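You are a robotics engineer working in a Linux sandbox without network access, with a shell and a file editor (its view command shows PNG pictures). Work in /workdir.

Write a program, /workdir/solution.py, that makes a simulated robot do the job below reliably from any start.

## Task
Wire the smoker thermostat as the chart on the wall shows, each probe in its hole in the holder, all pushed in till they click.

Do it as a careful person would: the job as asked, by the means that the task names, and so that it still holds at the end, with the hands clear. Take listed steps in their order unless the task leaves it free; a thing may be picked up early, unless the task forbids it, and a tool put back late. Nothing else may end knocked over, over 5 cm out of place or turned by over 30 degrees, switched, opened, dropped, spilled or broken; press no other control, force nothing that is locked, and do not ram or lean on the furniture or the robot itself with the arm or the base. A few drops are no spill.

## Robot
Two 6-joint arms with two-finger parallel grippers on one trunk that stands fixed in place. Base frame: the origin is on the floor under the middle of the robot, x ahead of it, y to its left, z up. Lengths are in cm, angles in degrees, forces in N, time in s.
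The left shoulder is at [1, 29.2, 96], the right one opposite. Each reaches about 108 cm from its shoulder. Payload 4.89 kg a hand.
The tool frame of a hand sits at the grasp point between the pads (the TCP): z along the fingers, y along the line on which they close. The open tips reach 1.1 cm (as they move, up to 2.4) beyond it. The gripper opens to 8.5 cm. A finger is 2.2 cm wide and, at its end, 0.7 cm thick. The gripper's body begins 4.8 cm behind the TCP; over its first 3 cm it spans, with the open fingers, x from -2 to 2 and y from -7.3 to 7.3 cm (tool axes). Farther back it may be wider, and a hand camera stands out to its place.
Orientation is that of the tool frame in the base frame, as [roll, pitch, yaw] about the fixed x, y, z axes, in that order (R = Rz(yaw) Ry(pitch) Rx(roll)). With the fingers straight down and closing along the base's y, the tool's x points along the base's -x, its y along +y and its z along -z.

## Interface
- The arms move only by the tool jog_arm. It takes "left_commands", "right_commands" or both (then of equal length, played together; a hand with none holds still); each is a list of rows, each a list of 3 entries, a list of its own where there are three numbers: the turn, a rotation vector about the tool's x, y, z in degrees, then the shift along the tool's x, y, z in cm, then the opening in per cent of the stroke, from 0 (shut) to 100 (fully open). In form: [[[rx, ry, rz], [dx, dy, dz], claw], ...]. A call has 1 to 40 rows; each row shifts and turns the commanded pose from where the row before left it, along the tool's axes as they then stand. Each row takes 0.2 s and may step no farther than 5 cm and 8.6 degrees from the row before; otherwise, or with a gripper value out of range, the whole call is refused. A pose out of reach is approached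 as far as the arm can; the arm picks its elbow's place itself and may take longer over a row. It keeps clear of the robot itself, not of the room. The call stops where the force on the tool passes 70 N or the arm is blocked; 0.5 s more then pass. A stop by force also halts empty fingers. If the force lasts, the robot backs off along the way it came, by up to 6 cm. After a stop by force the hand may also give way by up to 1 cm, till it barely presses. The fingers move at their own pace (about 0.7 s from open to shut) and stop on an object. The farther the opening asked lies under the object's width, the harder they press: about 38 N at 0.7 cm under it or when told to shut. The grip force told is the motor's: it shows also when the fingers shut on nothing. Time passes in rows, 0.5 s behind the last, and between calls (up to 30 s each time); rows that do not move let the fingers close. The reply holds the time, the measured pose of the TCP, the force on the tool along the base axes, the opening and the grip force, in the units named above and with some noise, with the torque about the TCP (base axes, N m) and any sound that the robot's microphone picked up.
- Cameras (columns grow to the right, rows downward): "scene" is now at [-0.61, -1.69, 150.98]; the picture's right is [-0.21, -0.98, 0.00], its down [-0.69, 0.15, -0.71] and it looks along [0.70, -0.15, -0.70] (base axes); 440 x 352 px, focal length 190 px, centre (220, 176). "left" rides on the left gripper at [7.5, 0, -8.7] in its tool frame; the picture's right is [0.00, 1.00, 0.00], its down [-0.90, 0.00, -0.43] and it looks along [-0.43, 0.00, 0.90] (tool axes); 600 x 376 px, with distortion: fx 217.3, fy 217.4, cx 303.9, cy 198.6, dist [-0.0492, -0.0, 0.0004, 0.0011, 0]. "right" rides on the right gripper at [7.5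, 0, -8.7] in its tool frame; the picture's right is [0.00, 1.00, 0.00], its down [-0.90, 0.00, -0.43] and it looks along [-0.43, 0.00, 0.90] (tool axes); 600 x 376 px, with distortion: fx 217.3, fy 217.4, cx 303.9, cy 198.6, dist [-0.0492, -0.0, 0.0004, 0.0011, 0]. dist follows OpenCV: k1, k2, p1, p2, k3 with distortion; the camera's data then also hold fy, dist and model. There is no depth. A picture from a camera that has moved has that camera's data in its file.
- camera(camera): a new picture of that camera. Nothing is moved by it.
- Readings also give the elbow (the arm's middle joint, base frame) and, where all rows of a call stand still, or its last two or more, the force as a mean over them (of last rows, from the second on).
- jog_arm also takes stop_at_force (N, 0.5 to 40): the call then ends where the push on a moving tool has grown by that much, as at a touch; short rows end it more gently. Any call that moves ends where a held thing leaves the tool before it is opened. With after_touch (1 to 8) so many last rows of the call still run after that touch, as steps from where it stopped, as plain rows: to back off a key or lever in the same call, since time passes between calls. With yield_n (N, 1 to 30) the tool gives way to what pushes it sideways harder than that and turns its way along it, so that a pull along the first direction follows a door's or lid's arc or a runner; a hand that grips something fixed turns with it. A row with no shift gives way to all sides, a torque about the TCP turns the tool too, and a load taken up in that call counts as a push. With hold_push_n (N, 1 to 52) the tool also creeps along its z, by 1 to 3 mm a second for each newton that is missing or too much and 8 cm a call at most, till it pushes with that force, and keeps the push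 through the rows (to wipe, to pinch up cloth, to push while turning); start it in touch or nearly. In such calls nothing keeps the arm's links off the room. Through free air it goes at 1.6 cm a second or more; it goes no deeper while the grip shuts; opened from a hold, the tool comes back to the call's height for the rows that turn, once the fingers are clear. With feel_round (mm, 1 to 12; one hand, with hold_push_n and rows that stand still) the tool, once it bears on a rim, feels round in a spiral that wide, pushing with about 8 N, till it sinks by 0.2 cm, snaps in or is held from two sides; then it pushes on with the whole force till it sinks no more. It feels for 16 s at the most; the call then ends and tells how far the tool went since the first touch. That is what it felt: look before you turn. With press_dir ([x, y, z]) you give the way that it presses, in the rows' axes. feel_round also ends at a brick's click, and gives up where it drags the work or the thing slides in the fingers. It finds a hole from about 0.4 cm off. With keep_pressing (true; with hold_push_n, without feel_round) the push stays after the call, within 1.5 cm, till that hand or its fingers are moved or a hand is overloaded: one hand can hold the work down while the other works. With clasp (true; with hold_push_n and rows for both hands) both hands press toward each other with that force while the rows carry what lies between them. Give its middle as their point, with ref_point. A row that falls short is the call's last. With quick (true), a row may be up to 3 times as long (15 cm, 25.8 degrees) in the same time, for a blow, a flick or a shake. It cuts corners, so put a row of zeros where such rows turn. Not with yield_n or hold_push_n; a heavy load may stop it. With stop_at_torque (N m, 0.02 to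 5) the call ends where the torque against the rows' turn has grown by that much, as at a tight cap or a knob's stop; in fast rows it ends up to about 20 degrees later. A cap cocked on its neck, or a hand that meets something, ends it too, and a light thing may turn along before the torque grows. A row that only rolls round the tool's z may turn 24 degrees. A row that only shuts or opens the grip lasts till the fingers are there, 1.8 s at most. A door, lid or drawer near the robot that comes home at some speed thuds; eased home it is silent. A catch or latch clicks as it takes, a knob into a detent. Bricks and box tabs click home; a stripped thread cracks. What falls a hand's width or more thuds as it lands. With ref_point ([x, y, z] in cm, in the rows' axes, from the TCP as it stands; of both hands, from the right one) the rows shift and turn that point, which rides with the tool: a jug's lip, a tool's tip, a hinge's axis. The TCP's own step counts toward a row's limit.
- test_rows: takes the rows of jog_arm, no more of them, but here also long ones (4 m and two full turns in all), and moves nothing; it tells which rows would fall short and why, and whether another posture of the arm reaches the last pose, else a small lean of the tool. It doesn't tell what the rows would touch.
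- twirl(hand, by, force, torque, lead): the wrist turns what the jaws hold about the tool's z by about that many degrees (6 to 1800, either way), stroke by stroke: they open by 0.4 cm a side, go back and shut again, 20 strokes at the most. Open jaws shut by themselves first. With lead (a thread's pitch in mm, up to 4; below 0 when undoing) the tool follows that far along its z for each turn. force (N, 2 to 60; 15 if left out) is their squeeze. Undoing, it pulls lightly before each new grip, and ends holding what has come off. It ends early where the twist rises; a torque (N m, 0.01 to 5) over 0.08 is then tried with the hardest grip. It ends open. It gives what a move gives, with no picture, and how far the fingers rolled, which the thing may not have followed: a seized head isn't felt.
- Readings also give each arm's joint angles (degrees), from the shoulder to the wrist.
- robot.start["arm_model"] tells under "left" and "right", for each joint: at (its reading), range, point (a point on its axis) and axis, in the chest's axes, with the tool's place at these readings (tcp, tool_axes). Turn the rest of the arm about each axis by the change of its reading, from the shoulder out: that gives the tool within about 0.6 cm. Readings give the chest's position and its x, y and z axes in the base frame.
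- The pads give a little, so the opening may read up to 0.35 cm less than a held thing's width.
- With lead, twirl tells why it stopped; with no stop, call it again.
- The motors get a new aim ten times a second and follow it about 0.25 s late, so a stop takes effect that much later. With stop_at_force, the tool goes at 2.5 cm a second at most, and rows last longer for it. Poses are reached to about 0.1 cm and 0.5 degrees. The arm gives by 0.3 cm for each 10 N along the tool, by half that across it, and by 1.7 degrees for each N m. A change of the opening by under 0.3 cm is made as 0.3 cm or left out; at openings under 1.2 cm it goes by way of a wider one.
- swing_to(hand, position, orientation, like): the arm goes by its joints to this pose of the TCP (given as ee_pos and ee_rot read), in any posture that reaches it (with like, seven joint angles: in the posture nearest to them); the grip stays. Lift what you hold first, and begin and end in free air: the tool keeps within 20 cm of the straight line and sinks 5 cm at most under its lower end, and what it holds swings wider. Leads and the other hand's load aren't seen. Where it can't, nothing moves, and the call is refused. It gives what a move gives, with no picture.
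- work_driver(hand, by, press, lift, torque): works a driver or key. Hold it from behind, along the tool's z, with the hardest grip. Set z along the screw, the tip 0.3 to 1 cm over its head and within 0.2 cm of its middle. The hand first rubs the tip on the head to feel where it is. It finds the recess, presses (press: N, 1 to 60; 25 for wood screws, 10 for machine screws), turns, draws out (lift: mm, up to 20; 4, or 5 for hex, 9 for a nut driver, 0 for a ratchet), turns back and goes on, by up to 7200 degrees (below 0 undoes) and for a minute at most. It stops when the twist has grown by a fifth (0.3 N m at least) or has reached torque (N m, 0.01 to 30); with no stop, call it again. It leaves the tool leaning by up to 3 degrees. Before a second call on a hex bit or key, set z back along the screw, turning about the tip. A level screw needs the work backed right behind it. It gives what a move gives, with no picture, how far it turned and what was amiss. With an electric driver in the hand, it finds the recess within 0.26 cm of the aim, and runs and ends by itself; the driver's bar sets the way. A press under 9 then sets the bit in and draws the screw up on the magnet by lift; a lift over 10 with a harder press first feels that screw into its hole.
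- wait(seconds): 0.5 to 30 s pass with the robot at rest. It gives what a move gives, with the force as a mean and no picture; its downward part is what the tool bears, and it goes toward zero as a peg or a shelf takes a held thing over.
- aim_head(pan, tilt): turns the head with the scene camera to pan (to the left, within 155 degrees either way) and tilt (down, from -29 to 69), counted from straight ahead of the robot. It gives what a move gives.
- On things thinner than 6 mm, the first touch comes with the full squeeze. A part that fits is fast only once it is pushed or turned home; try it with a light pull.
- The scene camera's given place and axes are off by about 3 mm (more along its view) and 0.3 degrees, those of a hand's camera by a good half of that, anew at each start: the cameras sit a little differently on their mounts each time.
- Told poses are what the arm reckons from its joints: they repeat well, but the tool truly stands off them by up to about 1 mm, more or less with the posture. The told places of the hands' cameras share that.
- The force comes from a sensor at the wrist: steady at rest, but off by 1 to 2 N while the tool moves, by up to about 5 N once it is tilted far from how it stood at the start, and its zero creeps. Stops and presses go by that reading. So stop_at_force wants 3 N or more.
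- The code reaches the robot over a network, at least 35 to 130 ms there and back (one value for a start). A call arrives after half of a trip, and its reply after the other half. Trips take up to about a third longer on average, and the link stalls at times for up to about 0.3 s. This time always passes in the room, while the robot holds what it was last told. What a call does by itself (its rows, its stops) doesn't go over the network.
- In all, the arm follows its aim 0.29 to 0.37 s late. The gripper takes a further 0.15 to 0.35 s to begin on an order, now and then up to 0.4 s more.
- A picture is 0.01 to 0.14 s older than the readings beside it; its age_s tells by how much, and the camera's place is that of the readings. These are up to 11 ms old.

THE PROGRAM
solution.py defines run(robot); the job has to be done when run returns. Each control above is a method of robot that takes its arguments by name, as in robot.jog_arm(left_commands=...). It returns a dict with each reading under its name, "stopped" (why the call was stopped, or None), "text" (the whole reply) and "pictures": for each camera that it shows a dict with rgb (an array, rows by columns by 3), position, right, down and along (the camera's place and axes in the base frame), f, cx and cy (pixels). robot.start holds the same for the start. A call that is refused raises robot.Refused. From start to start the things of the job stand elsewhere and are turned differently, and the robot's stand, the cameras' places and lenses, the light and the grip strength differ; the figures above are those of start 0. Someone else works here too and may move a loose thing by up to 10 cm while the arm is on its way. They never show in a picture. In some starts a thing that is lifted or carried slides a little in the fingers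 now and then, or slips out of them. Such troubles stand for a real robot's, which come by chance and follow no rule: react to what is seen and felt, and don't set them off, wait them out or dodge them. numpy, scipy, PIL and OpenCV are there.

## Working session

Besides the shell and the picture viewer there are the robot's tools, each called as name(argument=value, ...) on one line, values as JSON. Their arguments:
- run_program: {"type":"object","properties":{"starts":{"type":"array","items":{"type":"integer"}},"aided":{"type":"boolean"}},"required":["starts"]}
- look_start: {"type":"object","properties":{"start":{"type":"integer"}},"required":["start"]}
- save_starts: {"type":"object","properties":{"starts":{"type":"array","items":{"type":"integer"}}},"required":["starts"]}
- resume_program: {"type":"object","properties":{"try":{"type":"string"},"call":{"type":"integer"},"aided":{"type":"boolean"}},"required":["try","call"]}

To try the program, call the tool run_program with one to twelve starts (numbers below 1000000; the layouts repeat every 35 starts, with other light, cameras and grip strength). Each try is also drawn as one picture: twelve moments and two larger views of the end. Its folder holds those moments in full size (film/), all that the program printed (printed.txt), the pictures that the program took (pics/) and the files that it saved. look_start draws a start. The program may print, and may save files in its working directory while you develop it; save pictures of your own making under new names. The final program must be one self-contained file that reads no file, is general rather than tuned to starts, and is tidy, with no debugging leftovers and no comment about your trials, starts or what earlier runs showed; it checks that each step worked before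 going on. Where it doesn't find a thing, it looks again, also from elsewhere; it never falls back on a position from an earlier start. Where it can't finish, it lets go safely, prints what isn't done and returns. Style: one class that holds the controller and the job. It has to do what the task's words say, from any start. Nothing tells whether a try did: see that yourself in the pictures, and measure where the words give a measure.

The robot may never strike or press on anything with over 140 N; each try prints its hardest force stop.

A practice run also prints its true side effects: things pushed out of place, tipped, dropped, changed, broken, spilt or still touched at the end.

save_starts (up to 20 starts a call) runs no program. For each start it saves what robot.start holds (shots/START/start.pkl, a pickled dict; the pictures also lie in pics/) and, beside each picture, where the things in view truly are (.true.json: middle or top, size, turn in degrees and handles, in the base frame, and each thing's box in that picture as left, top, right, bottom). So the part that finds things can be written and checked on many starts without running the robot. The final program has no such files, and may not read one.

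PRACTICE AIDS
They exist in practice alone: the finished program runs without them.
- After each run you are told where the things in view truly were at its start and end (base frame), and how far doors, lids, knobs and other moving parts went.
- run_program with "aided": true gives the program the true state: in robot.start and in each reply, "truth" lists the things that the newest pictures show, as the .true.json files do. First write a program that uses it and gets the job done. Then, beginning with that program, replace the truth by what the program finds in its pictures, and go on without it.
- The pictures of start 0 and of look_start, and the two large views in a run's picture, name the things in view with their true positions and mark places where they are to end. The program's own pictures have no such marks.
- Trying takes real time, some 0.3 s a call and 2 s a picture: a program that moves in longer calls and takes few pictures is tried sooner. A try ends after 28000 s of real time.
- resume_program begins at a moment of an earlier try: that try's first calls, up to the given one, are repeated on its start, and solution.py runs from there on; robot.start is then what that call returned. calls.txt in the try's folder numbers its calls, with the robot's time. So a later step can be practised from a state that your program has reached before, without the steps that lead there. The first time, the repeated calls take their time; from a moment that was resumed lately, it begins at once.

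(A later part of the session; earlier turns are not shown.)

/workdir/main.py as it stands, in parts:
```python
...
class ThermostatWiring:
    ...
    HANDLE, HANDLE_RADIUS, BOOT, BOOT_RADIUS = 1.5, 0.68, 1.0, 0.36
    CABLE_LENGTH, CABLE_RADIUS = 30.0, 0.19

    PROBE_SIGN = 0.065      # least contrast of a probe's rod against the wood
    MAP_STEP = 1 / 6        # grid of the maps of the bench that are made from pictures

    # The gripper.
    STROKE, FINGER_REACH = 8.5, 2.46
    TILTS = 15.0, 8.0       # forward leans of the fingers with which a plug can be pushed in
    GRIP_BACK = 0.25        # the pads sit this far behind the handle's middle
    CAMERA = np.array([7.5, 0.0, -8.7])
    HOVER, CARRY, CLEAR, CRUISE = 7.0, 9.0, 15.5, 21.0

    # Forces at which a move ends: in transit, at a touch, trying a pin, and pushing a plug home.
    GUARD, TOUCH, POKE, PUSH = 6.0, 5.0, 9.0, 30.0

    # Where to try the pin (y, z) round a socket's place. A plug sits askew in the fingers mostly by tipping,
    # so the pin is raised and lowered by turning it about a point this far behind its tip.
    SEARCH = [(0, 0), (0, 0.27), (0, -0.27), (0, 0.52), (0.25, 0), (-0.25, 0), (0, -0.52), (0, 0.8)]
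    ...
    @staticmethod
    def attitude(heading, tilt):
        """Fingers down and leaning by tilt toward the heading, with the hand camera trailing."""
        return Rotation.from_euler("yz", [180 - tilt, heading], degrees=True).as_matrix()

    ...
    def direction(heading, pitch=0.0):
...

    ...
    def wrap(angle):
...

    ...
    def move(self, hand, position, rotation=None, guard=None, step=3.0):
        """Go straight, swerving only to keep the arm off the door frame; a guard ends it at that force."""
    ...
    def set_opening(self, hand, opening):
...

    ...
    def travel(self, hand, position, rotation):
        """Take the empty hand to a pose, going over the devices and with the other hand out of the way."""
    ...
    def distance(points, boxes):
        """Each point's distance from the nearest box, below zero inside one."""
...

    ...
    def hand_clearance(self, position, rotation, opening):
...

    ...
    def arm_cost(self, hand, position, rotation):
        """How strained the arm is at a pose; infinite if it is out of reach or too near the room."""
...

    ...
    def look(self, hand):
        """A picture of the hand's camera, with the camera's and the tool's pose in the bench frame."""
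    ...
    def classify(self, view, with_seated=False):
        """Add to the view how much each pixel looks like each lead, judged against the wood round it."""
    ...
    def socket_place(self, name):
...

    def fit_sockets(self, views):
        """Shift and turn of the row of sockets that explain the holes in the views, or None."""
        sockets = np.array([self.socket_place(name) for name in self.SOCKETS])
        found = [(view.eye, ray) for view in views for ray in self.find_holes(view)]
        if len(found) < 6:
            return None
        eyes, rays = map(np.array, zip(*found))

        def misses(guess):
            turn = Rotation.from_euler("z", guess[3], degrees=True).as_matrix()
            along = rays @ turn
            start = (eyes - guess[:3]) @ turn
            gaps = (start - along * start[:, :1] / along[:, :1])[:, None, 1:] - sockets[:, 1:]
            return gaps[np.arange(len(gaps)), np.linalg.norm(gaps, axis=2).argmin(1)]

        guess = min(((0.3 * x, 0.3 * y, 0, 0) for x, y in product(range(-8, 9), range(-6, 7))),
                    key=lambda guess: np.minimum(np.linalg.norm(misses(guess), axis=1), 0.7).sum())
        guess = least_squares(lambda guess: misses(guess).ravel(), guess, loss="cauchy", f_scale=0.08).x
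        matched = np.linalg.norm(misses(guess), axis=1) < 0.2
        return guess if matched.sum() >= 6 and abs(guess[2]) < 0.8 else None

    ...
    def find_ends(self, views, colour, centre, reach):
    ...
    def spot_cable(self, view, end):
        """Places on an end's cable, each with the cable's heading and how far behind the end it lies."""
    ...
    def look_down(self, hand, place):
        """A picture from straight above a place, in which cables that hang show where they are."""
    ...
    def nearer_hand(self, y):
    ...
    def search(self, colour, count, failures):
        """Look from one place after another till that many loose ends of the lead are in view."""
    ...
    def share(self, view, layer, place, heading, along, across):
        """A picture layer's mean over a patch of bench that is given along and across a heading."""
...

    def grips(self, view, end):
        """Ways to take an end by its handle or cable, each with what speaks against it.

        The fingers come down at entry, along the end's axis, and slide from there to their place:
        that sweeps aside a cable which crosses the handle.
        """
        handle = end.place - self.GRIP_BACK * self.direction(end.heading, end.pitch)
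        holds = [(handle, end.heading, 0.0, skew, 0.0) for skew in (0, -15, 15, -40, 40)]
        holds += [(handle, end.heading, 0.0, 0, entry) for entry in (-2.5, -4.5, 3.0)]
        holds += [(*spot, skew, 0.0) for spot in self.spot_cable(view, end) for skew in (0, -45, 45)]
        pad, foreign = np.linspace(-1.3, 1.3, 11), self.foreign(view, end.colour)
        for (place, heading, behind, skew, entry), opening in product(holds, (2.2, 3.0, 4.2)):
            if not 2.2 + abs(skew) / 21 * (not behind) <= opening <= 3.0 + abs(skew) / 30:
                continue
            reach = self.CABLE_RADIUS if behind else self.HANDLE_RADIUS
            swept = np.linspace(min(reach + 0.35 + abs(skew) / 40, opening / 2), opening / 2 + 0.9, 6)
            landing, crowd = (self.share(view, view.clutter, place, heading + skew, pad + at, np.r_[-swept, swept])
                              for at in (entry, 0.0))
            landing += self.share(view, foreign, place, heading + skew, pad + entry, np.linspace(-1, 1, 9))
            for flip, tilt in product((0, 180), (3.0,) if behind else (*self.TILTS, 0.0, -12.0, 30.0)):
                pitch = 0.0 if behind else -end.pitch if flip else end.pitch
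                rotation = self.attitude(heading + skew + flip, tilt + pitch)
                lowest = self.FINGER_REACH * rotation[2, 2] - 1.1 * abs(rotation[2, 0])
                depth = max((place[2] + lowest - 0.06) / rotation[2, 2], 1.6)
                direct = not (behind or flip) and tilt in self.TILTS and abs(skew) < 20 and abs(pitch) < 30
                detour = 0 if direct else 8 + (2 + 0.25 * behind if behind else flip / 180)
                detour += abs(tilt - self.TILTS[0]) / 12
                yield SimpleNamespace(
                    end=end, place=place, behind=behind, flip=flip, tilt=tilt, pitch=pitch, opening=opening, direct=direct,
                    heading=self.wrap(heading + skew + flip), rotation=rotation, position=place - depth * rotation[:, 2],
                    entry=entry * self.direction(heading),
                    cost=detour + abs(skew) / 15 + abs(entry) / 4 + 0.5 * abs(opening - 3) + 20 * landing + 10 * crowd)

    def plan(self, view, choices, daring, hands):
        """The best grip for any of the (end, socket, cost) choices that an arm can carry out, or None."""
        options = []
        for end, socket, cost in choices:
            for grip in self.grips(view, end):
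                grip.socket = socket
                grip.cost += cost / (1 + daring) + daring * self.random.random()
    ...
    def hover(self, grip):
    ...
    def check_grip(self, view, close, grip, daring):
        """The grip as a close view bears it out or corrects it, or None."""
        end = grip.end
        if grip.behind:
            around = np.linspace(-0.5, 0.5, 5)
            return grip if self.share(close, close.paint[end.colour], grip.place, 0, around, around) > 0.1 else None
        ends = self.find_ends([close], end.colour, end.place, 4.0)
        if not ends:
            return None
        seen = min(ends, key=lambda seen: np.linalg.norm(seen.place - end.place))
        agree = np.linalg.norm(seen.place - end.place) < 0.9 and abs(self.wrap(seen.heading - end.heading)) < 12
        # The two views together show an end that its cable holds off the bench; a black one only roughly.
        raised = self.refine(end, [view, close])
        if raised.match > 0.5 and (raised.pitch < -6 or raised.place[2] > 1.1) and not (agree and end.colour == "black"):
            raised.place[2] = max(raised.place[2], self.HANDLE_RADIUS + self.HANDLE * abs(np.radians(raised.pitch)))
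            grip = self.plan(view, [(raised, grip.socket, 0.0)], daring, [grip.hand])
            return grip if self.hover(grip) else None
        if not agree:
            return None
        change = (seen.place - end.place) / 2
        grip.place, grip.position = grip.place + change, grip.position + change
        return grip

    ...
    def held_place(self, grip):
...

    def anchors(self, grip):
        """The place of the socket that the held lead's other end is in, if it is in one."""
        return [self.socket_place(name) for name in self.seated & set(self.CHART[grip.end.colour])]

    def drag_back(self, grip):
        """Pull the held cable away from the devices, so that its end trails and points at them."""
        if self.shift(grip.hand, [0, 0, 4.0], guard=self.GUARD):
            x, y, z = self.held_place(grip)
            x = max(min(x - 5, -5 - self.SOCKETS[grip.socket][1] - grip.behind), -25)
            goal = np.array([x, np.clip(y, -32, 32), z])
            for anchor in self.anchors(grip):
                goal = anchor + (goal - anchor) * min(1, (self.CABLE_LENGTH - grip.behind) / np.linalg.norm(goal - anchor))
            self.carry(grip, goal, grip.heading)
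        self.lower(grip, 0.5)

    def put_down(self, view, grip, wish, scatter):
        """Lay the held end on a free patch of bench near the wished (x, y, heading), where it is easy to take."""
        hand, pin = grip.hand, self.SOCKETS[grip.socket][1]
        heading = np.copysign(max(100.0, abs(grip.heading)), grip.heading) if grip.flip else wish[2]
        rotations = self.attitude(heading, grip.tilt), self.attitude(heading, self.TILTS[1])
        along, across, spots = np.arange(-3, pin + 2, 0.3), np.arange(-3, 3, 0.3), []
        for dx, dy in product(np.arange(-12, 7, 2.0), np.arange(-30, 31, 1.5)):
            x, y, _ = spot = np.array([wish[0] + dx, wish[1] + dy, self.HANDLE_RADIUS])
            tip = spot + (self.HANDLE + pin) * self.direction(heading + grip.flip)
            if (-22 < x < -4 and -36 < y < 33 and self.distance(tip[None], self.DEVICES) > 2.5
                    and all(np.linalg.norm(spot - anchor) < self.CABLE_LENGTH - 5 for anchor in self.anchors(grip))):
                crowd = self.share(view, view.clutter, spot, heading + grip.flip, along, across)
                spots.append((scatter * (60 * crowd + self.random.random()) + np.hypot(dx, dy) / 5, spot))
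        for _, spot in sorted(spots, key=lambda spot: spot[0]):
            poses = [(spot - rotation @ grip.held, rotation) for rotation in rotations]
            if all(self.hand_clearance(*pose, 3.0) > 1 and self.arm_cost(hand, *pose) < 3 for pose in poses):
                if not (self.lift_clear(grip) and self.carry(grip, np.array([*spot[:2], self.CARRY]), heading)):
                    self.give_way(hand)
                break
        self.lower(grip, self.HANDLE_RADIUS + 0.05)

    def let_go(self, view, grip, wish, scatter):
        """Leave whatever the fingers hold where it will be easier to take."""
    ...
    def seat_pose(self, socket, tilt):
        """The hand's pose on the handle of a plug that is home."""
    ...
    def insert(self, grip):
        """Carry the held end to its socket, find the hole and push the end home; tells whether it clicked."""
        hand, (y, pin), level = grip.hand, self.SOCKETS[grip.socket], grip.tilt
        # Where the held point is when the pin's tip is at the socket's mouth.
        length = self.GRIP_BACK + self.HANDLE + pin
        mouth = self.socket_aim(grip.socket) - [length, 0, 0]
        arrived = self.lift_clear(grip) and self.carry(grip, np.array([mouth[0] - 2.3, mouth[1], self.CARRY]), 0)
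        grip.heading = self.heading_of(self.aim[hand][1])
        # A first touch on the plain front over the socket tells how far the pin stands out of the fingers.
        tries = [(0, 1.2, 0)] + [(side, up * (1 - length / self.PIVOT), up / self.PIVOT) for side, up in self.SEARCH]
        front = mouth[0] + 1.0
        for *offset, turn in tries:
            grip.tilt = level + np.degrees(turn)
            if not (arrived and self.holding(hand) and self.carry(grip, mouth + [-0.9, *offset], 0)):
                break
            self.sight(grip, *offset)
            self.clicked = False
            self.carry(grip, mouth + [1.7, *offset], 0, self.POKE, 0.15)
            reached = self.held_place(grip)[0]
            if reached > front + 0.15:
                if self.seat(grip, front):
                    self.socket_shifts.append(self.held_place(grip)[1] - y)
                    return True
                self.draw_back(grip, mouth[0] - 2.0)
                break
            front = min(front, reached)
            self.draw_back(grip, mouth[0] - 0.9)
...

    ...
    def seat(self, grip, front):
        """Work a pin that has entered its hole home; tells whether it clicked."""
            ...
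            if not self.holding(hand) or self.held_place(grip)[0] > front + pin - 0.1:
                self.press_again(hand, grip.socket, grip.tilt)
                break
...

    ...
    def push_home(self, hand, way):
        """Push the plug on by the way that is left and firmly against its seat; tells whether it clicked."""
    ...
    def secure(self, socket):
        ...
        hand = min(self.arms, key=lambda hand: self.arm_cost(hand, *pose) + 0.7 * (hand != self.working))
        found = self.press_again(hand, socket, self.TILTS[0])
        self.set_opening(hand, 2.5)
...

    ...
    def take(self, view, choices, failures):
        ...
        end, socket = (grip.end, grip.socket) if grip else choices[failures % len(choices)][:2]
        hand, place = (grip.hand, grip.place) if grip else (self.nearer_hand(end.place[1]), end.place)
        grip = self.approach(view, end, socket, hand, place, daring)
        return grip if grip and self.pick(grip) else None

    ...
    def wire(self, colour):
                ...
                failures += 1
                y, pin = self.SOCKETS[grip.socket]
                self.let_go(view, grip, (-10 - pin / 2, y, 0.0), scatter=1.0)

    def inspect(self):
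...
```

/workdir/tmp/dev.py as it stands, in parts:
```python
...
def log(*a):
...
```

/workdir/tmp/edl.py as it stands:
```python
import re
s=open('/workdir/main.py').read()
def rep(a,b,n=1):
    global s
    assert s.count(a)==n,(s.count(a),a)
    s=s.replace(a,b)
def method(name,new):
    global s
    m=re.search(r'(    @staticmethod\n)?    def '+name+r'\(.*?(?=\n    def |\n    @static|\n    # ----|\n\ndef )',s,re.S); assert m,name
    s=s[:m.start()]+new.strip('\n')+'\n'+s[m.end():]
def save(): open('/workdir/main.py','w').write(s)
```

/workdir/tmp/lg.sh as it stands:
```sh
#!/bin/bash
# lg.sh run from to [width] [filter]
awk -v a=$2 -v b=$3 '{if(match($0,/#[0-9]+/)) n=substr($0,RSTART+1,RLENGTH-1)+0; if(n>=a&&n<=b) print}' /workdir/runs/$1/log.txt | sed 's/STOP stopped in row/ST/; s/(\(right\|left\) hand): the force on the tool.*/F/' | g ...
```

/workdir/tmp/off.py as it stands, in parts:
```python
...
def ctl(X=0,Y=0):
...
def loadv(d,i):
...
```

View /workdir/tmp/a.png

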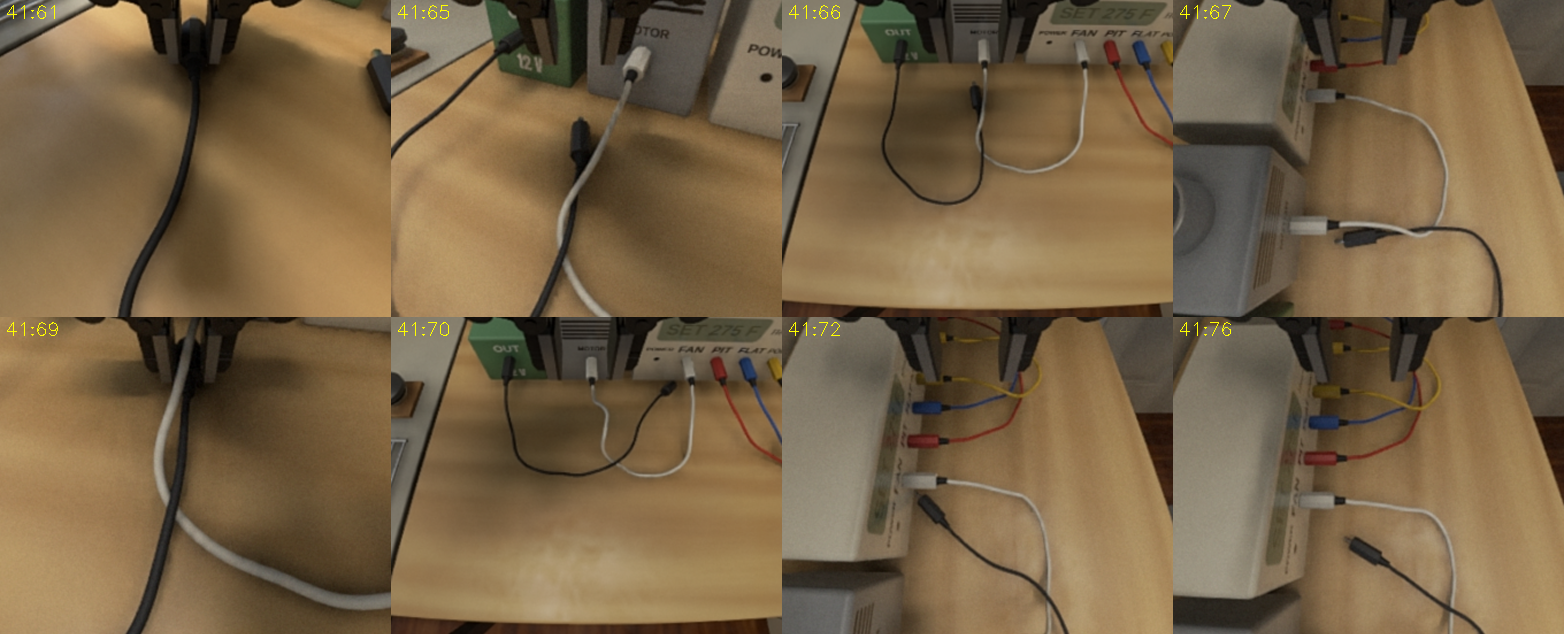

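```bash
cd /workdir; cat > tmp/strad.py <<'EOF'
import sys; sys.path.insert(0,'/workdir/tmp')
from off import *
import cv2,glob,os,re
from multiprocessing import Pool
J=[]
for d in sorted(glob.glob('runs/02[124]_*')):
    L=open(d+'/log.txt').read().split('\n'); above=None
    for n,l in enumerate(L):
        m=re.search(r'look v(\d+) #\d+ \w+ \[([^\]]*)\]',l)
        if m and 15<float(m[2].split()[2])<20.5: above=int(m[1])
        m=re.search(r'^< approach #(\d+) grip\[\w+ (\w+)->.* at \[([^\]]*)\] h(-?\d+) .* en([\d.]+) cov(\w+) flip\d+ behind([\d.]+) op([\d.]+)',l)
        if m:
            rest=[]
            for k in L[n:]:
                if k.startswith('> search') or k.startswith('< wire') or k.startswith('< make'): break
                rest.append(k)
            t='\n'.join(rest); out=''
            if re.search(r'< pick #\d+ False',t): out+='PICK '
            if re.search(r'< insert #\d+ False',t): out+='FAIL '
            if re.search(r'( g6.0 | g- ).*STOP (?!.*sank)',t): out+='snag '
            if 'pop' in t: out+='pop'
            J.append((os.path.basename(d),above,m[1],m[2],np.array(m[3].split(),float),float(m[4]),float(m[5]),m[6],float(m[7]),float(m[8]),out))
def job(j):
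    d,i,n,col,p,h,en,cov,beh,op,out=j
    if d is None: return
    c,v=loadv(d,i)
    cols=[k for k,s in c.CHART.items() if k!=col and set(s)&c.seated]
    if not cols: return (0,0,0),j
    c.classify(v); H=np.max([v.paint[k] for k in cols],axis=0); pad=np.linspace(-1.3,1.3,11)
    sw=np.linspace(op/2,op/2+0.9,5)
    return (c.share(v,H,p,h,pad,np.linspace(-op/2,op/2,13)),c.share(v,H,p,h,pad,np.r_[-sw,sw]),c.share(v,H,p,h,np.linspace(1.5,4,11),np.linspace(-1,1,9))),j
with Pool(2) as P: R=P.map(job,[j for j in J if j[3]!='blue'])
print(len(R))
for s,j in sorted(R,key=lambda r:-r[0][0]):
    if max(s)>0.03 or j[-1]: print(np.round(s,2),j[0][2:],j[1],'#'+j[2],j[3],j[4][:2],'h',j[5],'en',j[6],j[7][0],'beh',round(j[8]),j[-1])
EOF
python3 tmp/strad.py > tmp/strad.txt; grep -v "1_start18" tmp/strad.txt | cut -c1-110
```

```text
391
[0.16 0.02 0.17] 4_start34 29 #144 red [-12.82  -8.7 ] h 51.0 en 4.5 T beh 0 
[0.15 0.   0.15] 2_start34 33 #182 red [ -9.29 -13.06] h 12.0 en 4.5 F beh 0 FAIL snag 
[0.15 0.   0.05] 2_start34 29 #157 red [-12.26  -8.47] h 67.0 en 3.0 F beh 0 FAIL snag 
[0.13 0.   0.06] 2_start6 63 #301 black [-6.75 15.91] h 1.0 en 0.0 F beh 0 
[0.1  0.06 0.04] 2_start61 72 #356 white [-7.28 -4.25] h -34.0 en 0.0 F beh 0 FAIL snag 
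[0.1  0.   0.01] 4_start41 67 #350 black [-5.64 16.82] h 8.0 en 2.5 F beh 0 FAIL snag 
[0.08 0.05 0.16] 2_start34 37 #202 red [-12.66 -13.56] h 12.0 en 2.5 T beh 0 
[0.06 0.02 0.2 ] 4_start34 37 #188 red [-11.28 -20.5 ] h -5.0 en 2.5 F beh 0 PICK 
[0.05 0.09 0.  ] 2_start45 17 #79 red [-10.25  -4.72] h 64.0 en 3.0 F beh 0 
[0.03 0.09 0.  ] 4_start34 43 #226 red [-10.67 -19.48] h -85.0 en 3.0 F beh 0 
[0.03 0.05 0.13] 2_start34 45 #247 red [-12.73 -20.49] h -23.0 en 2.5 F beh 0 
[0.03 0.07 0.  ] 4_start44 17 #78 red [-11.    -4.75] h 72.0 en 3.0 F beh 0 
[0. 0. 0.] 4_start18 38 #190 yellow [-17.11  -6.98] h 13.0 en 0.0 F beh 0 FAIL 
[0.   0.   0.04] 4_start35 58 #278 black [-14.32  24.96] h 74.0 en 0.0 F beh 0 
[0.   0.   0.04] 2_start32 59 #290 black [-10.34  25.38] h 62.0 en 0.0 F beh 0 
[0. 0. 0.] 1_start1 17 #79 red [-15.32   1.28] h -32.0 en 0.0 F beh 0 FAIL 
[0. 0. 0.] 1_start10 32 #161 yellow [ -9.83 -28.07] h -68.0 en 0.0 F beh 0 FAIL 
[0.   0.   0.03] 1_start10 57 #300 black [-8.65 27.15] h 62.0 en 0.0 F beh 0 
[0. 0. 0.] 1_start14 44 #211 white [-9.01 12.84] h 26.0 en 0.0 F beh 0 PICK 
[0. 0. 0.] 1_start14 48 #225 white [-9.02 12.81] h 25.0 en 0.0 F beh 0 PICK 
[0. 0. 0.] 2_start18 38 #189 yellow [ -5.47 -12.44] h -5.0 en 0.0 F beh 0 FAIL 
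[0. 0. 0.] 2_start34 24 #128 red [-13.7   3.5] h 13.0 en 0.0 F beh 0 FAIL 
[0. 0. 0.] 2_start34 42 #232 red [-14.97 -19.6 ] h -33.0 en 2.5 F beh 0 PICK 
[0.   0.   0.08] 2_start42 24 #121 red [-10.13  -4.01] h -5.0 en 0.0 T beh 0 
[0.   0.   0.03] 2_start42 59 #295 black [-9.02 27.21] h 63.0 en 0.0 F beh 0 
[0.   0.   0.07] 2_start56 29 #135 yellow [-10.72 -23.08] h 22.0 en 0.0 F beh 14 
[0. 0. 0.] 2_start61 43 #211 yellow [ -5.66 -29.19] h -62.0 en 0.0 F beh 0 FAIL 
[0. 0. 0.] 2_start61 64 #318 white [-14.25   2.01] h -85.0 en 0.0 F beh 16 snag 
[0. 0. 0.] 2_start61 68 #337 white [-16.21   2.69] h -73.0 en 0.0 F beh 14 snag 
[0. 0. 0.] 4_start34 24 #113 red [-13.7    3.54] h 14.0 en 0.0 F beh 0 FAIL 
[0.   0.   0.01] 4_start34 34 #173 red [-13.56 -20.6 ] h -15.0 en 2.5 F beh 0 PICK 
[0.   0.01 0.  ] 4_start34 40 #204 red [ -5.28 -20.04] h 7.0 en 2.5 F beh 0 PICK 
[0. 0. 0.] 4_start41 34 #166 yellow [ -6.34 -26.61] h -10.0 en 0.0 F beh 0 FAIL 
[0.   0.   0.02] 4_start41 64 #336 black [-6.18 18.22] h 23.0 en 0.0 F beh 0 PICK 
[0. 0. 0.] 4_start61 33 #158 red [-7.78  0.99] h 53.0 en 2.5 F beh 0 FAIL snag 
[0.   0.   0.07] 4_start61 57 #285 white [-11.18  -2.12] h -30.0 en 0.0 F beh 12 
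[0.   0.01 0.29] 4_start61 65 #321 white [-11.68  -4.42] h -71.0 en 0.0 T beh 0 
```

```bash
cd /workdir; tmp/lg.sh 024_start61 132 176 200 "^[<>] \(ease\|push\|seat\|search\|pick\|insert\|put_down\|approach\)\| g- " | cut -c1-150 | head -50; python3 tmp/vm.py 4 1.15 2 024_start61:23,28,29,32,33,34,35,36
```

```text
  look v028 #133 right [-12.04  -9.04  20.93]
  found end[red [-2.61  1.89  0.68] h40 p0 m0.95 pin0.00] true pin1.4 err[-0.05 -0.22 -0.02] dh0 tilt90
< plan #133 grip[right red->PIT at [-9.45 -2.28  0.19] h20 skew-20 t3 en0.0 cov? flip0 behind8.337335358275789 op3.0 direct0 cost14.6]
  look v029 #135 right [-1.26 -2.22 19.92]
  found end[red [-2.61  1.91  0.68] h41 p0 m0.94 pin0.00] true pin1.4 err[-0.05 -0.2  -0.02] dh1 tilt90
< plan #135 grip[right red->PIT at [-9.27 -2.25  0.19] h20 skew-21 t3 en0.0 cov? flip0 behind8.173457387232567 op3.0 direct0 cost13.8]
   . #138 t293 r n2 g5.0 p[-9.38 -2.29  9.61] h20 F[-0.5 -0.1  0.9] op2.95  
  look v030 #139 right [-9.38 -2.29  9.61]
   . #140 t295 r n1 g5.0 p[-9.4  -2.28  8.08] h20 F[-0.3 -0.2  0.6] op2.95  
   . #141 t297 r n2 g5.0 p[-9.35 -2.28  4.16] h20 F[0.1 0.4 0.4] op2.95  
   . #142 t299 r n7 g5.0 p[-9.32 -2.27  2.65] h20 F[-0.2  1.1  2.5] op2.95  
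  look v031 #144 right [-9.34 -2.2   2.68]
> drag_back #144 grip[right red->PIT at [-9.27 -2.25  0.19] h20 skew-21 t3 en0.0 covFalse flip0 behind8.173457387232567 op3.0 direct0 cost13.8]
   . #145 t303 r n2 g6.0 p[-9.32 -2.31  6.61] h20 F[ 0.8  0.4 -1. ] op0.29  
   . #146 t306 r n2 g6.0 p[-14.57  -2.28   6.58] h20 F[ 0.6  0.3 -0.3] op0.29  
   . #147 t308 r n1 g5.0 p[-14.56  -2.26   4.45] h20 F[-0.1 -0.1  1. ] op0.29  
   . #148 t309 r n5 g5.0 p[-14.62  -2.31   2.98] h20 F[ 0.7 -0.4  0.8] op0.29  
< drag_back #149 None
   . #150 t316 r n5 g6.0 p[-14.72  -2.3   15.5 ] h20 F[ 0.2 -0.3 -0.2] op2.95  
  look v032 #152 right [-12.    -9.13  20.97]
  found end[red [-7.59  1.19  0.68] h53 p0 m0.97 pin0.01] true pin1.4 err[-0.06 -0.2  -0.02] dh2 tilt88
< plan #152 grip[right red->PIT at [-7.74  0.99  0.68] h53 skew0 t8 en2.5 cov? flip0 behind0.0 op2.2 direct1 cost8.4]
  look v033 #154 right [-7.8  -7.22 19.93]
  found end[red [-7.57  1.1   0.68] h53 p0 m0.94 pin0.01] true pin1.4 err[-0.03 -0.28 -0.02] dh2 tilt88
< plan #154 grip[right red->PIT at [-7.72  0.91  0.68] h53 skew0 t8 en2.5 cov? flip0 behind0.0 op2.2 direct1 cost6.6]
   . #157 t333 r n2 g5.0 p[-7.95  0.67  9.68] h53 F[-1.  -0.5 -0.3] op2.16  
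  look v034 #158 right [-7.95  0.67  9.68]
  found end[red [-7.7   1.28  0.68] h53 p0 m0.94 pin0.01] true pin1.4 err[-0.17 -0.11 -0.02] dh2 tilt88
   . #159 t335 r n1 g5.0 p[-9.47 -1.23  8.19] h53 F[-0.3  0.1  0.6] op2.16  
   . #160 t338 r n2 g5.0 p[-9.47 -1.23  4.26] h53 F[-0.1 -0.3  0.5] op2.16  
   . #161 t339 r n6 g5.0 p[-9.46 -1.24  2.89] h53 F[-0.7 -1.3  1.8] op2.16  
   . #162 t342 r n7 g5.0 p[-8.    0.78  2.88] h53 F[-1.9 -1.2  0.9] op2.16  
   . #163 t342 r n1 g5.0 p[-7.99  0.78  2.78] h53 F[-2.3 -1.1  4.3] op2.16  
  look v035 #165 right [-8.01  0.86  2.76]
   . #166 t345 r n1 g6.0 p[-7.93  0.74  2.82] h53 F[-0.3 -0.7  1.1] op1.40  
   . #167 t348 r n2 g6.0 p[-10.64  -2.7    2.89] h53 F[-0.3  0.4  0.5] op1.40  
   . #168 t352 r n3 g6.0 p[-10.66  -2.74  11.03] h53 F[-0.5 -0.2 -0.8] op1.40  
   . #169 t355 r n14 g6.0 p[-5.69 -0.04 11.04] h-0 F[-0.9 -0.8  0.2] op1.40  
   . #170 t357 r n2 g6.0 p[-4.87 -0.01  8.99] h0 F[-2.8 -0.3 -1.1] op1.40 ST 2 F
   . #171 t359 r n1 g6.0 p[-4.86 -0.01 11.04] h0 F[-3.8 -0.5 -1.5] op1.40  
   . #172 t364 r n5 g6.0 p[-16.77  -1.49  11.14] h0 F[ 0.2 -0.6  0.4] op1.36  
   . #173 t368 r n3 g5.0 p[-16.75  -1.47   4.37] h0 F[-0.3 -0.9  1. ] op1.36  
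   . #174 t370 r n6 g5.0 p[-16.74  -1.44   2.74] h0 F[-0.1  0.3  1.2] op1.36  
   . #176 t377 r n5 g6.0 p[-16.81  -1.5   15.51] h0 F[ 0.  -0.2  0.3] op3.04  
```

View /workdir/tmp/a.png

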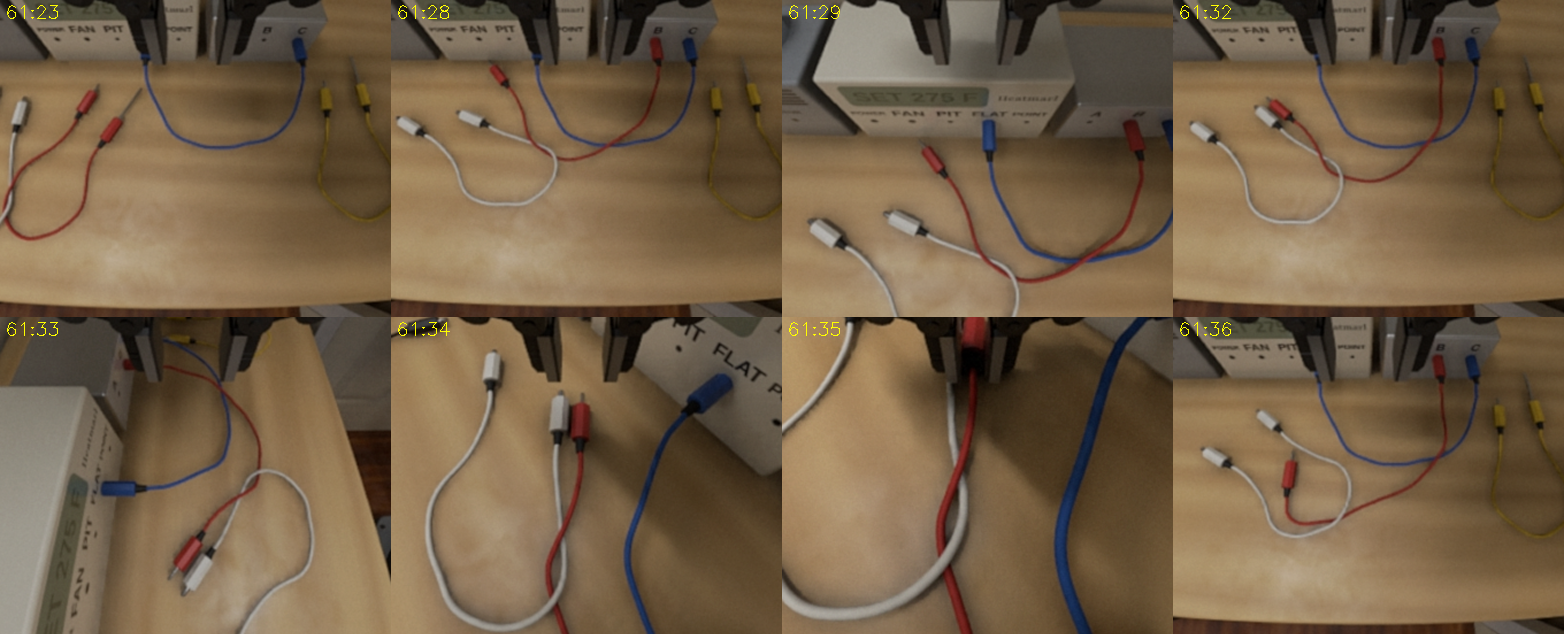

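```bash
cd /workdir/tmp; cat > e28.py <<'EOF'
from edl import *
method("grips", '''
    def grips(self, view, end):
        """Ways to take an end by its handle or cable, each with what speaks against it.

        The fingers come down at entry, along the end's axis, and slide from there to their place:
        that sweeps aside a loose cable which crosses the handle. A wired one would stay caught between them.
        """
        handle = end.place - self.GRIP_BACK * self.direction(end.heading, end.pitch)
        holds = [(handle, end.heading, 0.0, skew, 0.0) for skew in (0, -15, 15, -40, 40)]
        holds += [(handle, end.heading, 0.0, 0, entry) for entry in (-2.5, -4.5, 3.0)]
        holds += [(*spot, skew, 0.0) for spot in self.spot_cable(view, end) for skew in (0, -45, 45)]
        pad, foreign = np.linspace(-1.3, 1.3, 11), self.foreign(view, end.colour)
        wired = np.max([view.paint[colour] * (colour != end.colour and bool(self.anchors(colour)))
                        for colour in self.CHART], axis=0)
        for (place, heading, behind, skew, entry), opening in product(holds, (2.2, 3.0, 4.2)):
            if not 2.2 + abs(skew) / 21 * (not behind) <= opening <= 3.0 + abs(skew) / 30:
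                continue
            share, gap = partial(self.share, view, place=place, heading=heading + skew), opening / 2
            reach = self.CABLE_RADIUS if behind else self.HANDLE_RADIUS
            swept = np.linspace(min(reach + 0.35 + abs(skew) / 40, gap), gap + 0.9, 6)
            trouble = (20 * share(view.clutter, along=pad + entry, across=np.r_[-swept, swept])
                       + 10 * share(view.clutter, along=pad, across=np.r_[-swept, swept])
                       + 20 * share(foreign, along=pad + entry, across=np.linspace(-1, 1, 9))
                       + min(15, 150 * share(wired, along=pad, across=np.linspace(-gap, gap, 13)))
                       + abs(skew) / 15 + abs(entry) / 4 + 0.5 * abs(opening - 3))
            for flip, (tilt, lean) in product((0, 180), [(3.0, 0.0)] if behind else self.SLANTS):
                pitch = 0.0 if behind else -end.pitch if flip else end.pitch
                rotation = self.attitude(heading + skew + flip, tilt + pitch, lean)
                lowest = np.abs(rotation[2]) @ [1.1, gap + 0.7, self.FINGER_REACH]
                depth = max((place[2] - lowest - 0.06) / rotation[2, 2], 1.6)
                if lean and depth > self.FINGER_REACH - 0.15:
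                    continue
                direct = not (behind or flip or lean) and tilt in self.TILTS and abs(skew) < 20 and abs(pitch) < 30
                detour = 0 if direct else 8 + (2 + 0.25 * behind if behind else flip / 180 + abs(lean) / 4)
                yield SimpleNamespace(
                    end=end, place=place, behind=behind, flip=flip, tilt=tilt, pitch=pitch, opening=opening, direct=direct,
                    heading=self.wrap(heading + skew + flip), rotation=rotation, position=place - depth * rotation[:, 2],
                    entry=entry * self.direction(heading), cost=trouble + detour + abs(tilt - self.TILTS[0]) / 12)
''')
rep('''    TILTS = 15.0, 8.0       # forward leans of the fingers with which a plug can be pushed in
''','''    TILTS = 15.0, 8.0       # forward leans of the fingers with which a plug can be pushed in
    SLANTS = [*product([*TILTS, 0.0, -12.0, 30.0], [0.0]), *product([0.0, 20.0], [-13.0, 13.0])]   # forward, sideways
''')
method("attitude", '''
    @staticmethod
    def attitude(heading, tilt, lean=0.0):
        """Fingers down, leaning by tilt toward the heading and by lean to the side, with the hand camera trailing."""
        return Rotation.from_euler("yxz", [180 - tilt, lean, heading], degrees=True).as_matrix()
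''')
rep('''    def anchors(self, grip):
        """The place of the socket that the held lead's other end is in, if it is in one."""
        return [self.socket_place(name) for name in self.seated & set(self.CHART[grip.end.colour])]

''','')
rep('''    def fit_sockets(self, views):''','''    def anchors(self, colour):
        """The places of the sockets that a lead is already in."""
        return [self.socket_place(name) for name in self.CHART[colour] if name in self.seated]

    def fit_sockets(self, views):''')
rep("self.anchors(grip):", "self.anchors(grip.end.colour):")
rep('''            if (-22 < x < -4 and -36 < y < 33 and self.distance(tip[None], self.DEVICES) > 2.5
                    and all(np.linalg.norm(spot - anchor) < self.CABLE_LENGTH - 5 for anchor in self.anchors(grip))):
''','''            slack = all(np.linalg.norm(spot - anchor) < self.CABLE_LENGTH - 5 for anchor in self.anchors(grip.end.colour))
            if slack and -22 < x < -4 and -36 < y < 33 and self.distance(tip[None], self.DEVICES) > 2.5:
''')
rep("np.hypot(dx, dy) / 5, spot))", "np.hypot(1.4 * dx, dy) / 4, spot))")
rep('''                y, pin = self.SOCKETS[grip.socket]
                self.let_go(view, grip, (-10 - pin / 2, y, 0.0), scatter=1.0)
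''','''                # A long way would fold or cross the cable, so the end comes nearer to its socket only by degrees.
                (goal, pin), (x, y, _) = self.SOCKETS[grip.socket], self.held_place(grip)
                y += np.clip(goal - y, -2 * failures, 2 * failures)
                self.let_go(view, grip, (np.clip(x, -16, -7 - pin / 2), y, 0.0), scatter=1.0)
''')
method("approach", '''
    def find_again(self, view, end, reach):
        """The end in another view, or None."""
        ends = self.find_ends([view], end.colour, end.place, reach)
        return min(ends, key=lambda seen: np.linalg.norm(seen.place - end.place), default=None)

    def approach(self, view, end, socket, grip, daring):
        """Choose the grip anew from straight above, then hover over it and check it; gives that grip or None."""
        hand, place = (grip.hand, grip.place) if grip else (self.nearer_hand(end.place[1]), end.place)
        above = self.classify(self.look_down(hand, place))
        seen = self.find_again(above, end, 2.0)
        better = seen and self.plan(above, [(seen, socket, 0.0)], daring, list(self.arms))
        if better:
            view, end, grip = above, seen, better
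        if not self.hover(grip):
            return None
        checked = self.check_grip(view, self.classify(self.look(grip.hand)), grip, daring)
        # An end that is half hidden may never pass the check, so after some failures the fingers try it anyway.
        grip = checked or (grip if daring else None)
        if grip:
            ahead = np.arange(2.2, self.SOCKETS[socket][1] + 2.0, 0.3)
            grip.covered = any(self.share(view, view.clutter, end.place, end.heading, along, [-0.9, -0.7, 0.7, 0.9]) > 0.3
                               for along in ahead)
        return grip
''')
rep('''        ends = self.find_ends([close], end.colour, end.place, 4.0)
        if not ends:
            return None
        seen = min(ends, key=lambda seen: np.linalg.norm(seen.place - end.place))
''','''        seen = self.find_again(close, end, 4.0)
        if seen is None:
            return None
''')
rep('''        hand, place = (grip.hand, grip.place) if grip else (self.nearer_hand(end.place[1]), end.place)
        grip = self.approach(view, end, socket, hand, place, daring)
''','''        grip = self.approach(view, end, socket, grip, daring)
''')
rep('''        for *offset, turn in tries:
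''','''        for count, (*offset, turn) in enumerate(tries):
''')
rep("                if self.seat(grip, front):", "                if count and self.seat(grip, front):")
method("press_again", '''
    def press_again(self, hand, socket):
        """Take a plug that sticks in its socket by the boot and drive it home; tells whether one was there.

        The fingers then bear on the handle's rear face, so they can't slide as they do along the handle.
        """
        poses = [self.seat_pose(socket, tilt) for tilt in self.TILTS[::-1]]
        position, rotation = min(poses, key=lambda pose: np.isinf(self.arm_cost(hand, *pose)))
        position = position - [3.0, 0, 0]
        self.set_opening(hand, 2.5)
        if np.linalg.norm((self.aim[hand][0] - position)[1:]) > 1.5:
            self.travel(hand, position - 6 * rotation[:, 2], rotation)
        for _ in range(3):
            self.set_opening(hand, 2.5)
            self.move(hand, position, rotation, guard=self.TOUCH, step=0.4)
            self.set_opening(hand, 0.0)
            width = self.state[hand + "_opening"]
            if width < 0.5:
                return False
            # A plug that stands far out is caught by its handle, and takes a second push.
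            self.clicked = False
            if self.push_home(hand, 0.5 if width < 1.1 else 3.0) or width < 1.1:
                break
        return True
''')
rep("self.press_again(hand, grip.socket, grip.tilt)", "self.press_again(hand, grip.socket)")
rep("self.press_again(hand, socket, self.TILTS[0])", "self.press_again(hand, socket)")
save()
EOF
python3 e28.py; cd ..; python3 - <<'EOF'
import sys,time; sys.path.insert(0,'/workdir/tmp')
from off import *
for d,col,so,I in (('022_start18','yellow','POINT',(47,48)),('024_start18','yellow','POINT',(47,48,33,34)),('024_start41','black','POWER',(63,64,66,67)),('022_start6','black','POWER',(63,)),('022_start61','white','FAN',(72,))):
  for i in I:
    c,v=loadv(d,i); c.classify(v); c.working='right'
    e=max(c.find_ends([v],col,np.array([-8,v.eye[1]]),34),key=lambda e:e.place[1] if col=='yellow' else -e.place[1])
    t=time.time(); g=c.plan(v,[(e,so,0)],0,['left','right'])
    print(d,i,e.place,round(e.heading),'->',g and (g.hand,g.place,round(g.heading),'tilt',g.tilt,'lean',round(np.degrees(g.rotation[2,1])),'beh',round(g.behind),'cost',round(g.cost,1),g.opening,g.direct),round(time.time()-t,1))
EOF
```

```text
022_start18 47 [-3.62 -9.34  0.68] 68 -> ('right', array([ -7.79, -11.34,   0.19]), 0, 'tilt', 3.0, 'lean', 0, 'beh', 6, 'cost', np.float64(12.8), 3.0, False) 0.3
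022_start18 48 [-3.29 -9.48  0.68] 66 -> ('right', array([ -7.62, -12.65,   0.19]), -40, 'tilt', 3.0, 'lean', 0, 'beh', 8, 'cost', np.float64(13.1), 3.0, False) 0.4
024_start18 47 [ -5.01 -10.46   0.68] 75 -> None 0.6
024_start18 48 [ -4.75 -10.53   0.68] 68 -> None 0.7
024_start18 33 [ -4.42 -28.54   0.68] -33 -> ('right', array([ -4.63, -28.4 ,   0.68]), -18, 'tilt', 30.0, 'lean', 0, 'beh', 0, 'cost', np.float64(10.5), 3.0, False) 0.3
024_start18 34 [ -4.1  -28.71   0.68] -34 -> ('right', array([ -4.31, -28.57,   0.68]), -19, 'tilt', 30.0, 'lean', 0, 'beh', 0, 'cost', np.float64(10.5), 3.0, False) 0.3
024_start41 63 [-6.09 17.9   0.68] 23 -> ('right', array([-6.32, 17.8 ,  0.68]), 8, 'tilt', 15.0, 'lean', 0, 'beh', 0, 'cost', np.float64(8.4), 3.0, np.True_) 0.2
024_start41 64 [-5.84 18.4   0.68] 23 -> ('right', array([-6.07, 18.3 ,  0.68]), 23, 'tilt', 30.0, 'lean', 0, 'beh', 0, 'cost', np.float64(10.4), 2.2, False) 0.3
024_start41 66 [-5.58 16.46  0.68] 9 -> ('right', array([-5.82, 16.42,  0.68]), 9, 'tilt', 15.0, 'lean', 0, 'beh', 0, 'cost', np.float64(16.8), 3.0, np.True_) 0.2
024_start41 67 [-5.49 16.86  0.68] 8 -> ('right', array([-15.49,  16.36,   0.19]), 170, 'tilt', 3.0, 'lean', 0, 'beh', 14, 'cost', np.float64(14.5), 3.0, False) 0.2
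022_start6 63 [-6.4  16.    0.68] -178 -> ('right', array([-13.56,  16.5 ,   0.19]), 170, 'tilt', 3.0, 'lean', 0, 'beh', 16, 'cost', np.float64(20.3), 2.2, False) 0.2
022_start61 72 [-7.12 -4.32  0.68] -34 -> ('right', array([-12.28,  -0.82,   0.19]), 150, 'tilt', 3.0, 'lean', 0, 'beh', 6, 'cost', np.float64(12.6), 3.0, False) 0.2
```

```bash
cd /workdir; cat > tmp/feas5.py <<'EOF'
import sys,time; sys.path.insert(0,'/workdir/tmp')
from off import *
from itertools import product
c=ctl(83.2,-14)
def best(place,h,styles):
    b=(-9,None)
    for (skew,op),(tilt,lean),flip in product(styles[0],styles[1],(0,180)):
        hh=c.wrap(h+skew+flip)
        if abs(hh)>130: continue
        R=c.attitude(hh,tilt,lean); low=np.abs(R[2])@[1.1,op/2+.7,c.FINGER_REACH]; depth=max((place[2]-low-.06)/R[2,2],1.6)
        if lean and depth>2.31: continue
        P=place-depth*R[:,2]
        up=-R[:,2] if styles[2] else np.array([0,0,1.])
        r=min(c.hand_clearance(P+k*up,R,op) for k in (0,2.3,4.7,7))
        if r>b[0]: b=(r,(hh,tilt,lean,op,round(depth,1)))
    return b
S0=[(0,2.2),(15,3),(-15,3),(40,4.2),(-40,4.2)]
T0=[(t,0) for t in (15,8,0,-12,30)]; T1=T0+list(product((0,20),(-13,13)))
styles={'old':(S0,T0,0),'lean':(S0,T1,0),'lean,axial':(S0,T1,1),'tilt45 axial':(S0,T1+[(45,0)],1),'+skew60':(S0+[(60,5),(-60,5)],T1+[(45,0)],1),'skew60 vert':(S0+[(60,5),(-60,5)],T1+[(45,0)],0)}
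c.seated=set(c.SOCKETS)-{'POINT'}
for n,s in styles.items(): print(n,best(np.array([-4.9,-10.3,.68]),68,s))
rng=np.random.default_rng(0)
E=[(np.array([rng.uniform(-8,-2),rng.uniform(-24,10),.68]),rng.uniform(-90,90)) for _ in range(120)]
for n,s in styles.items():
    r=np.array([best(p,h,s)[0] for p,h in E]); x=np.array([p[0] for p,h in E])
    print(n,[(a,round(np.mean(r[(x>a)&(x<a+2)]>0.3),2)) for a in (-8,-6,-4)])
EOF
python3 tmp/feas5.py
```

```text
old (np.float64(-0.28792155806904685), (28.0, 15, 0, 4.2, np.float64(2.1)))
lean (np.float64(0.13986023582960172), (68.0, 0, -13, 2.2, np.float64(2.2)))
lean,axial (np.float64(0.13986023582960172), (68.0, 0, -13, 2.2, np.float64(2.2)))
tilt45 axial (np.float64(0.1832185292077675), (28.0, 45, 0, 4.2, np.float64(2.7)))
+skew60 (np.float64(1.2198066717351201), (8.0, 45, 0, 5, np.float64(2.7)))
skew60 vert (np.float64(0.13986023582960172), (68.0, 0, -13, 2.2, np.float64(2.2)))
old [(-8, np.float64(0.87)), (-6, np.float64(0.15)), (-4, np.float64(0.0))]
lean [(-8, np.float64(0.94)), (-6, np.float64(0.18)), (-4, np.float64(0.0))]
lean,axial [(-8, np.float64(1.0)), (-6, np.float64(0.56)), (-4, np.float64(0.06))]
tilt45 axial [(-8, np.float64(1.0)), (-6, np.float64(0.85)), (-4, np.float64(0.34))]
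+skew60 [(-8, np.float64(1.0)), (-6, np.float64(0.95)), (-4, np.float64(0.44))]
skew60 vert [(-8, np.float64(1.0)), (-6, np.float64(0.41)), (-4, np.float64(0.02))]
```

```bash
cd /workdir; cat > tmp/feas6.py <<'EOF'
import sys,time; sys.path.insert(0,'/workdir/tmp')
from off import *
from itertools import product
c=ctl(83.2,-14)
def best(place,h,styles):
    b=(-9,None)
    for (skew,op,en),(tilt,lean),flip in product(styles[0],styles[1],(0,180)):
        hh=c.wrap(h+skew+flip)
        if abs(hh)>130: continue
        R=c.attitude(hh,tilt,lean); low=np.abs(R[2])@[1.1,op/2+.7,c.FINGER_REACH]; depth=max((place[2]-low-.06)/R[2,2],1.6)
        if lean and depth>2.31: continue
        P=place-depth*R[:,2]; e=en*c.direction(h+skew)
        r=c.hand_clearance(P,R,op)
        if r<b[0]: continue
        r=min(r,*(c.hand_clearance(P+e+[0,0,k],R,op) for k in (0,2.3,4.7,7)),c.hand_clearance(P+e/2,R,op))
        if r>b[0]: b=(round(r,2),(hh,tilt,lean,op,en,round(depth,1)))
    return b
S0=[(0,2.2,0),(15,3,0),(-15,3,0),(40,4.2,0),(-40,4.2,0),(0,2.2,-2.5),(0,2.2,-4.5),(0,2.2,3)]
S1=S0+[(40,4.2,-4.5),(-40,4.2,-4.5)]; S2=S1+[(60,5,-4.5),(-60,5,-4.5)]
T0=[(t,0) for t in (15,8,0,-12,30)]; T1=T0+list(product((0,20),(-13,13))); T2=T0+[(40,0)]
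styles={'old':(S0,T0),'lean':(S0,T1),'S1':(S1,T0),'S2':(S2,T0),'S1 t40':(S1,T2),'S2 t40':(S2,T2),'S2 t40 lean':(S2,T1+[(40,0)])}
c.seated=set(c.SOCKETS)-{'POINT'}
rng=np.random.default_rng(0)
E=[(np.array([rng.uniform(-8,-2),rng.uniform(-24,10),.68]),rng.uniform(-90,90)) for _ in range(150)]
for n,s in styles.items():
    r=np.array([best(p,h,s)[0] for p,h in E]); x=np.array([p[0] for p,h in E])
    print(n,[(a,float(round(np.mean(r[(x>a)&(x<a+2)]>0.3),2))) for a in (-8,-6,-4)],best(np.array([-4.9,-10.3,.68]),68,s),best(np.array([-3.5,-9.3,.68]),66,s))
EOF
python3 tmp/feas6.py | sed 's/np.float64//g'
```

```text
old [(-8, 0.88), (-6, 0.29), (-4, 0.02)] ((-0.29), (28.0, 15, 0, 4.2, 0, (2.1))) ((-0.33), (26.0, 15, 0, 4.2, 0, (2.1)))
lean [(-8, 0.92), (-6, 0.33), (-4, 0.02)] ((0.14), (68.0, 0, -13, 2.2, 0, (2.2))) ((-0.33), (26.0, 15, 0, 4.2, 0, (2.1)))
S1 [(-8, 0.92), (-6, 0.5), (-4, 0.05)] ((-0.2), (28.0, 15, 0, 4.2, -4.5, (2.1))) ((-0.13), (26.0, 30, 0, 4.2, -4.5, (2.4)))
S2 [(-8, 1.0), (-6, 0.67), (-4, 0.08)] ((0.45), (8.0, 30, 0, 5, -4.5, (2.4))) ((-0.13), (26.0, 30, 0, 4.2, -4.5, (2.4)))
S1 t40 [(-8, 0.95), (-6, 0.75), (-4, 0.18)] ((-0.18), (28.0, 40, 0, 4.2, 0, (2.6))) ((-0.13), (26.0, 30, 0, 4.2, -4.5, (2.4)))
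S2 t40 [(-8, 1.0), (-6, 0.92), (-4, 0.31)] ((0.91), (8.0, 40, 0, 5, -4.5, (2.6))) ((-0.01), (6.0, 40, 0, 5, -4.5, (2.6)))
S2 t40 lean [(-8, 1.0), (-6, 0.94), (-4, 0.31)] ((0.91), (8.0, 40, 0, 5, -4.5, (2.6))) ((-0.01), (6.0, 40, 0, 5, -4.5, (2.6)))
```

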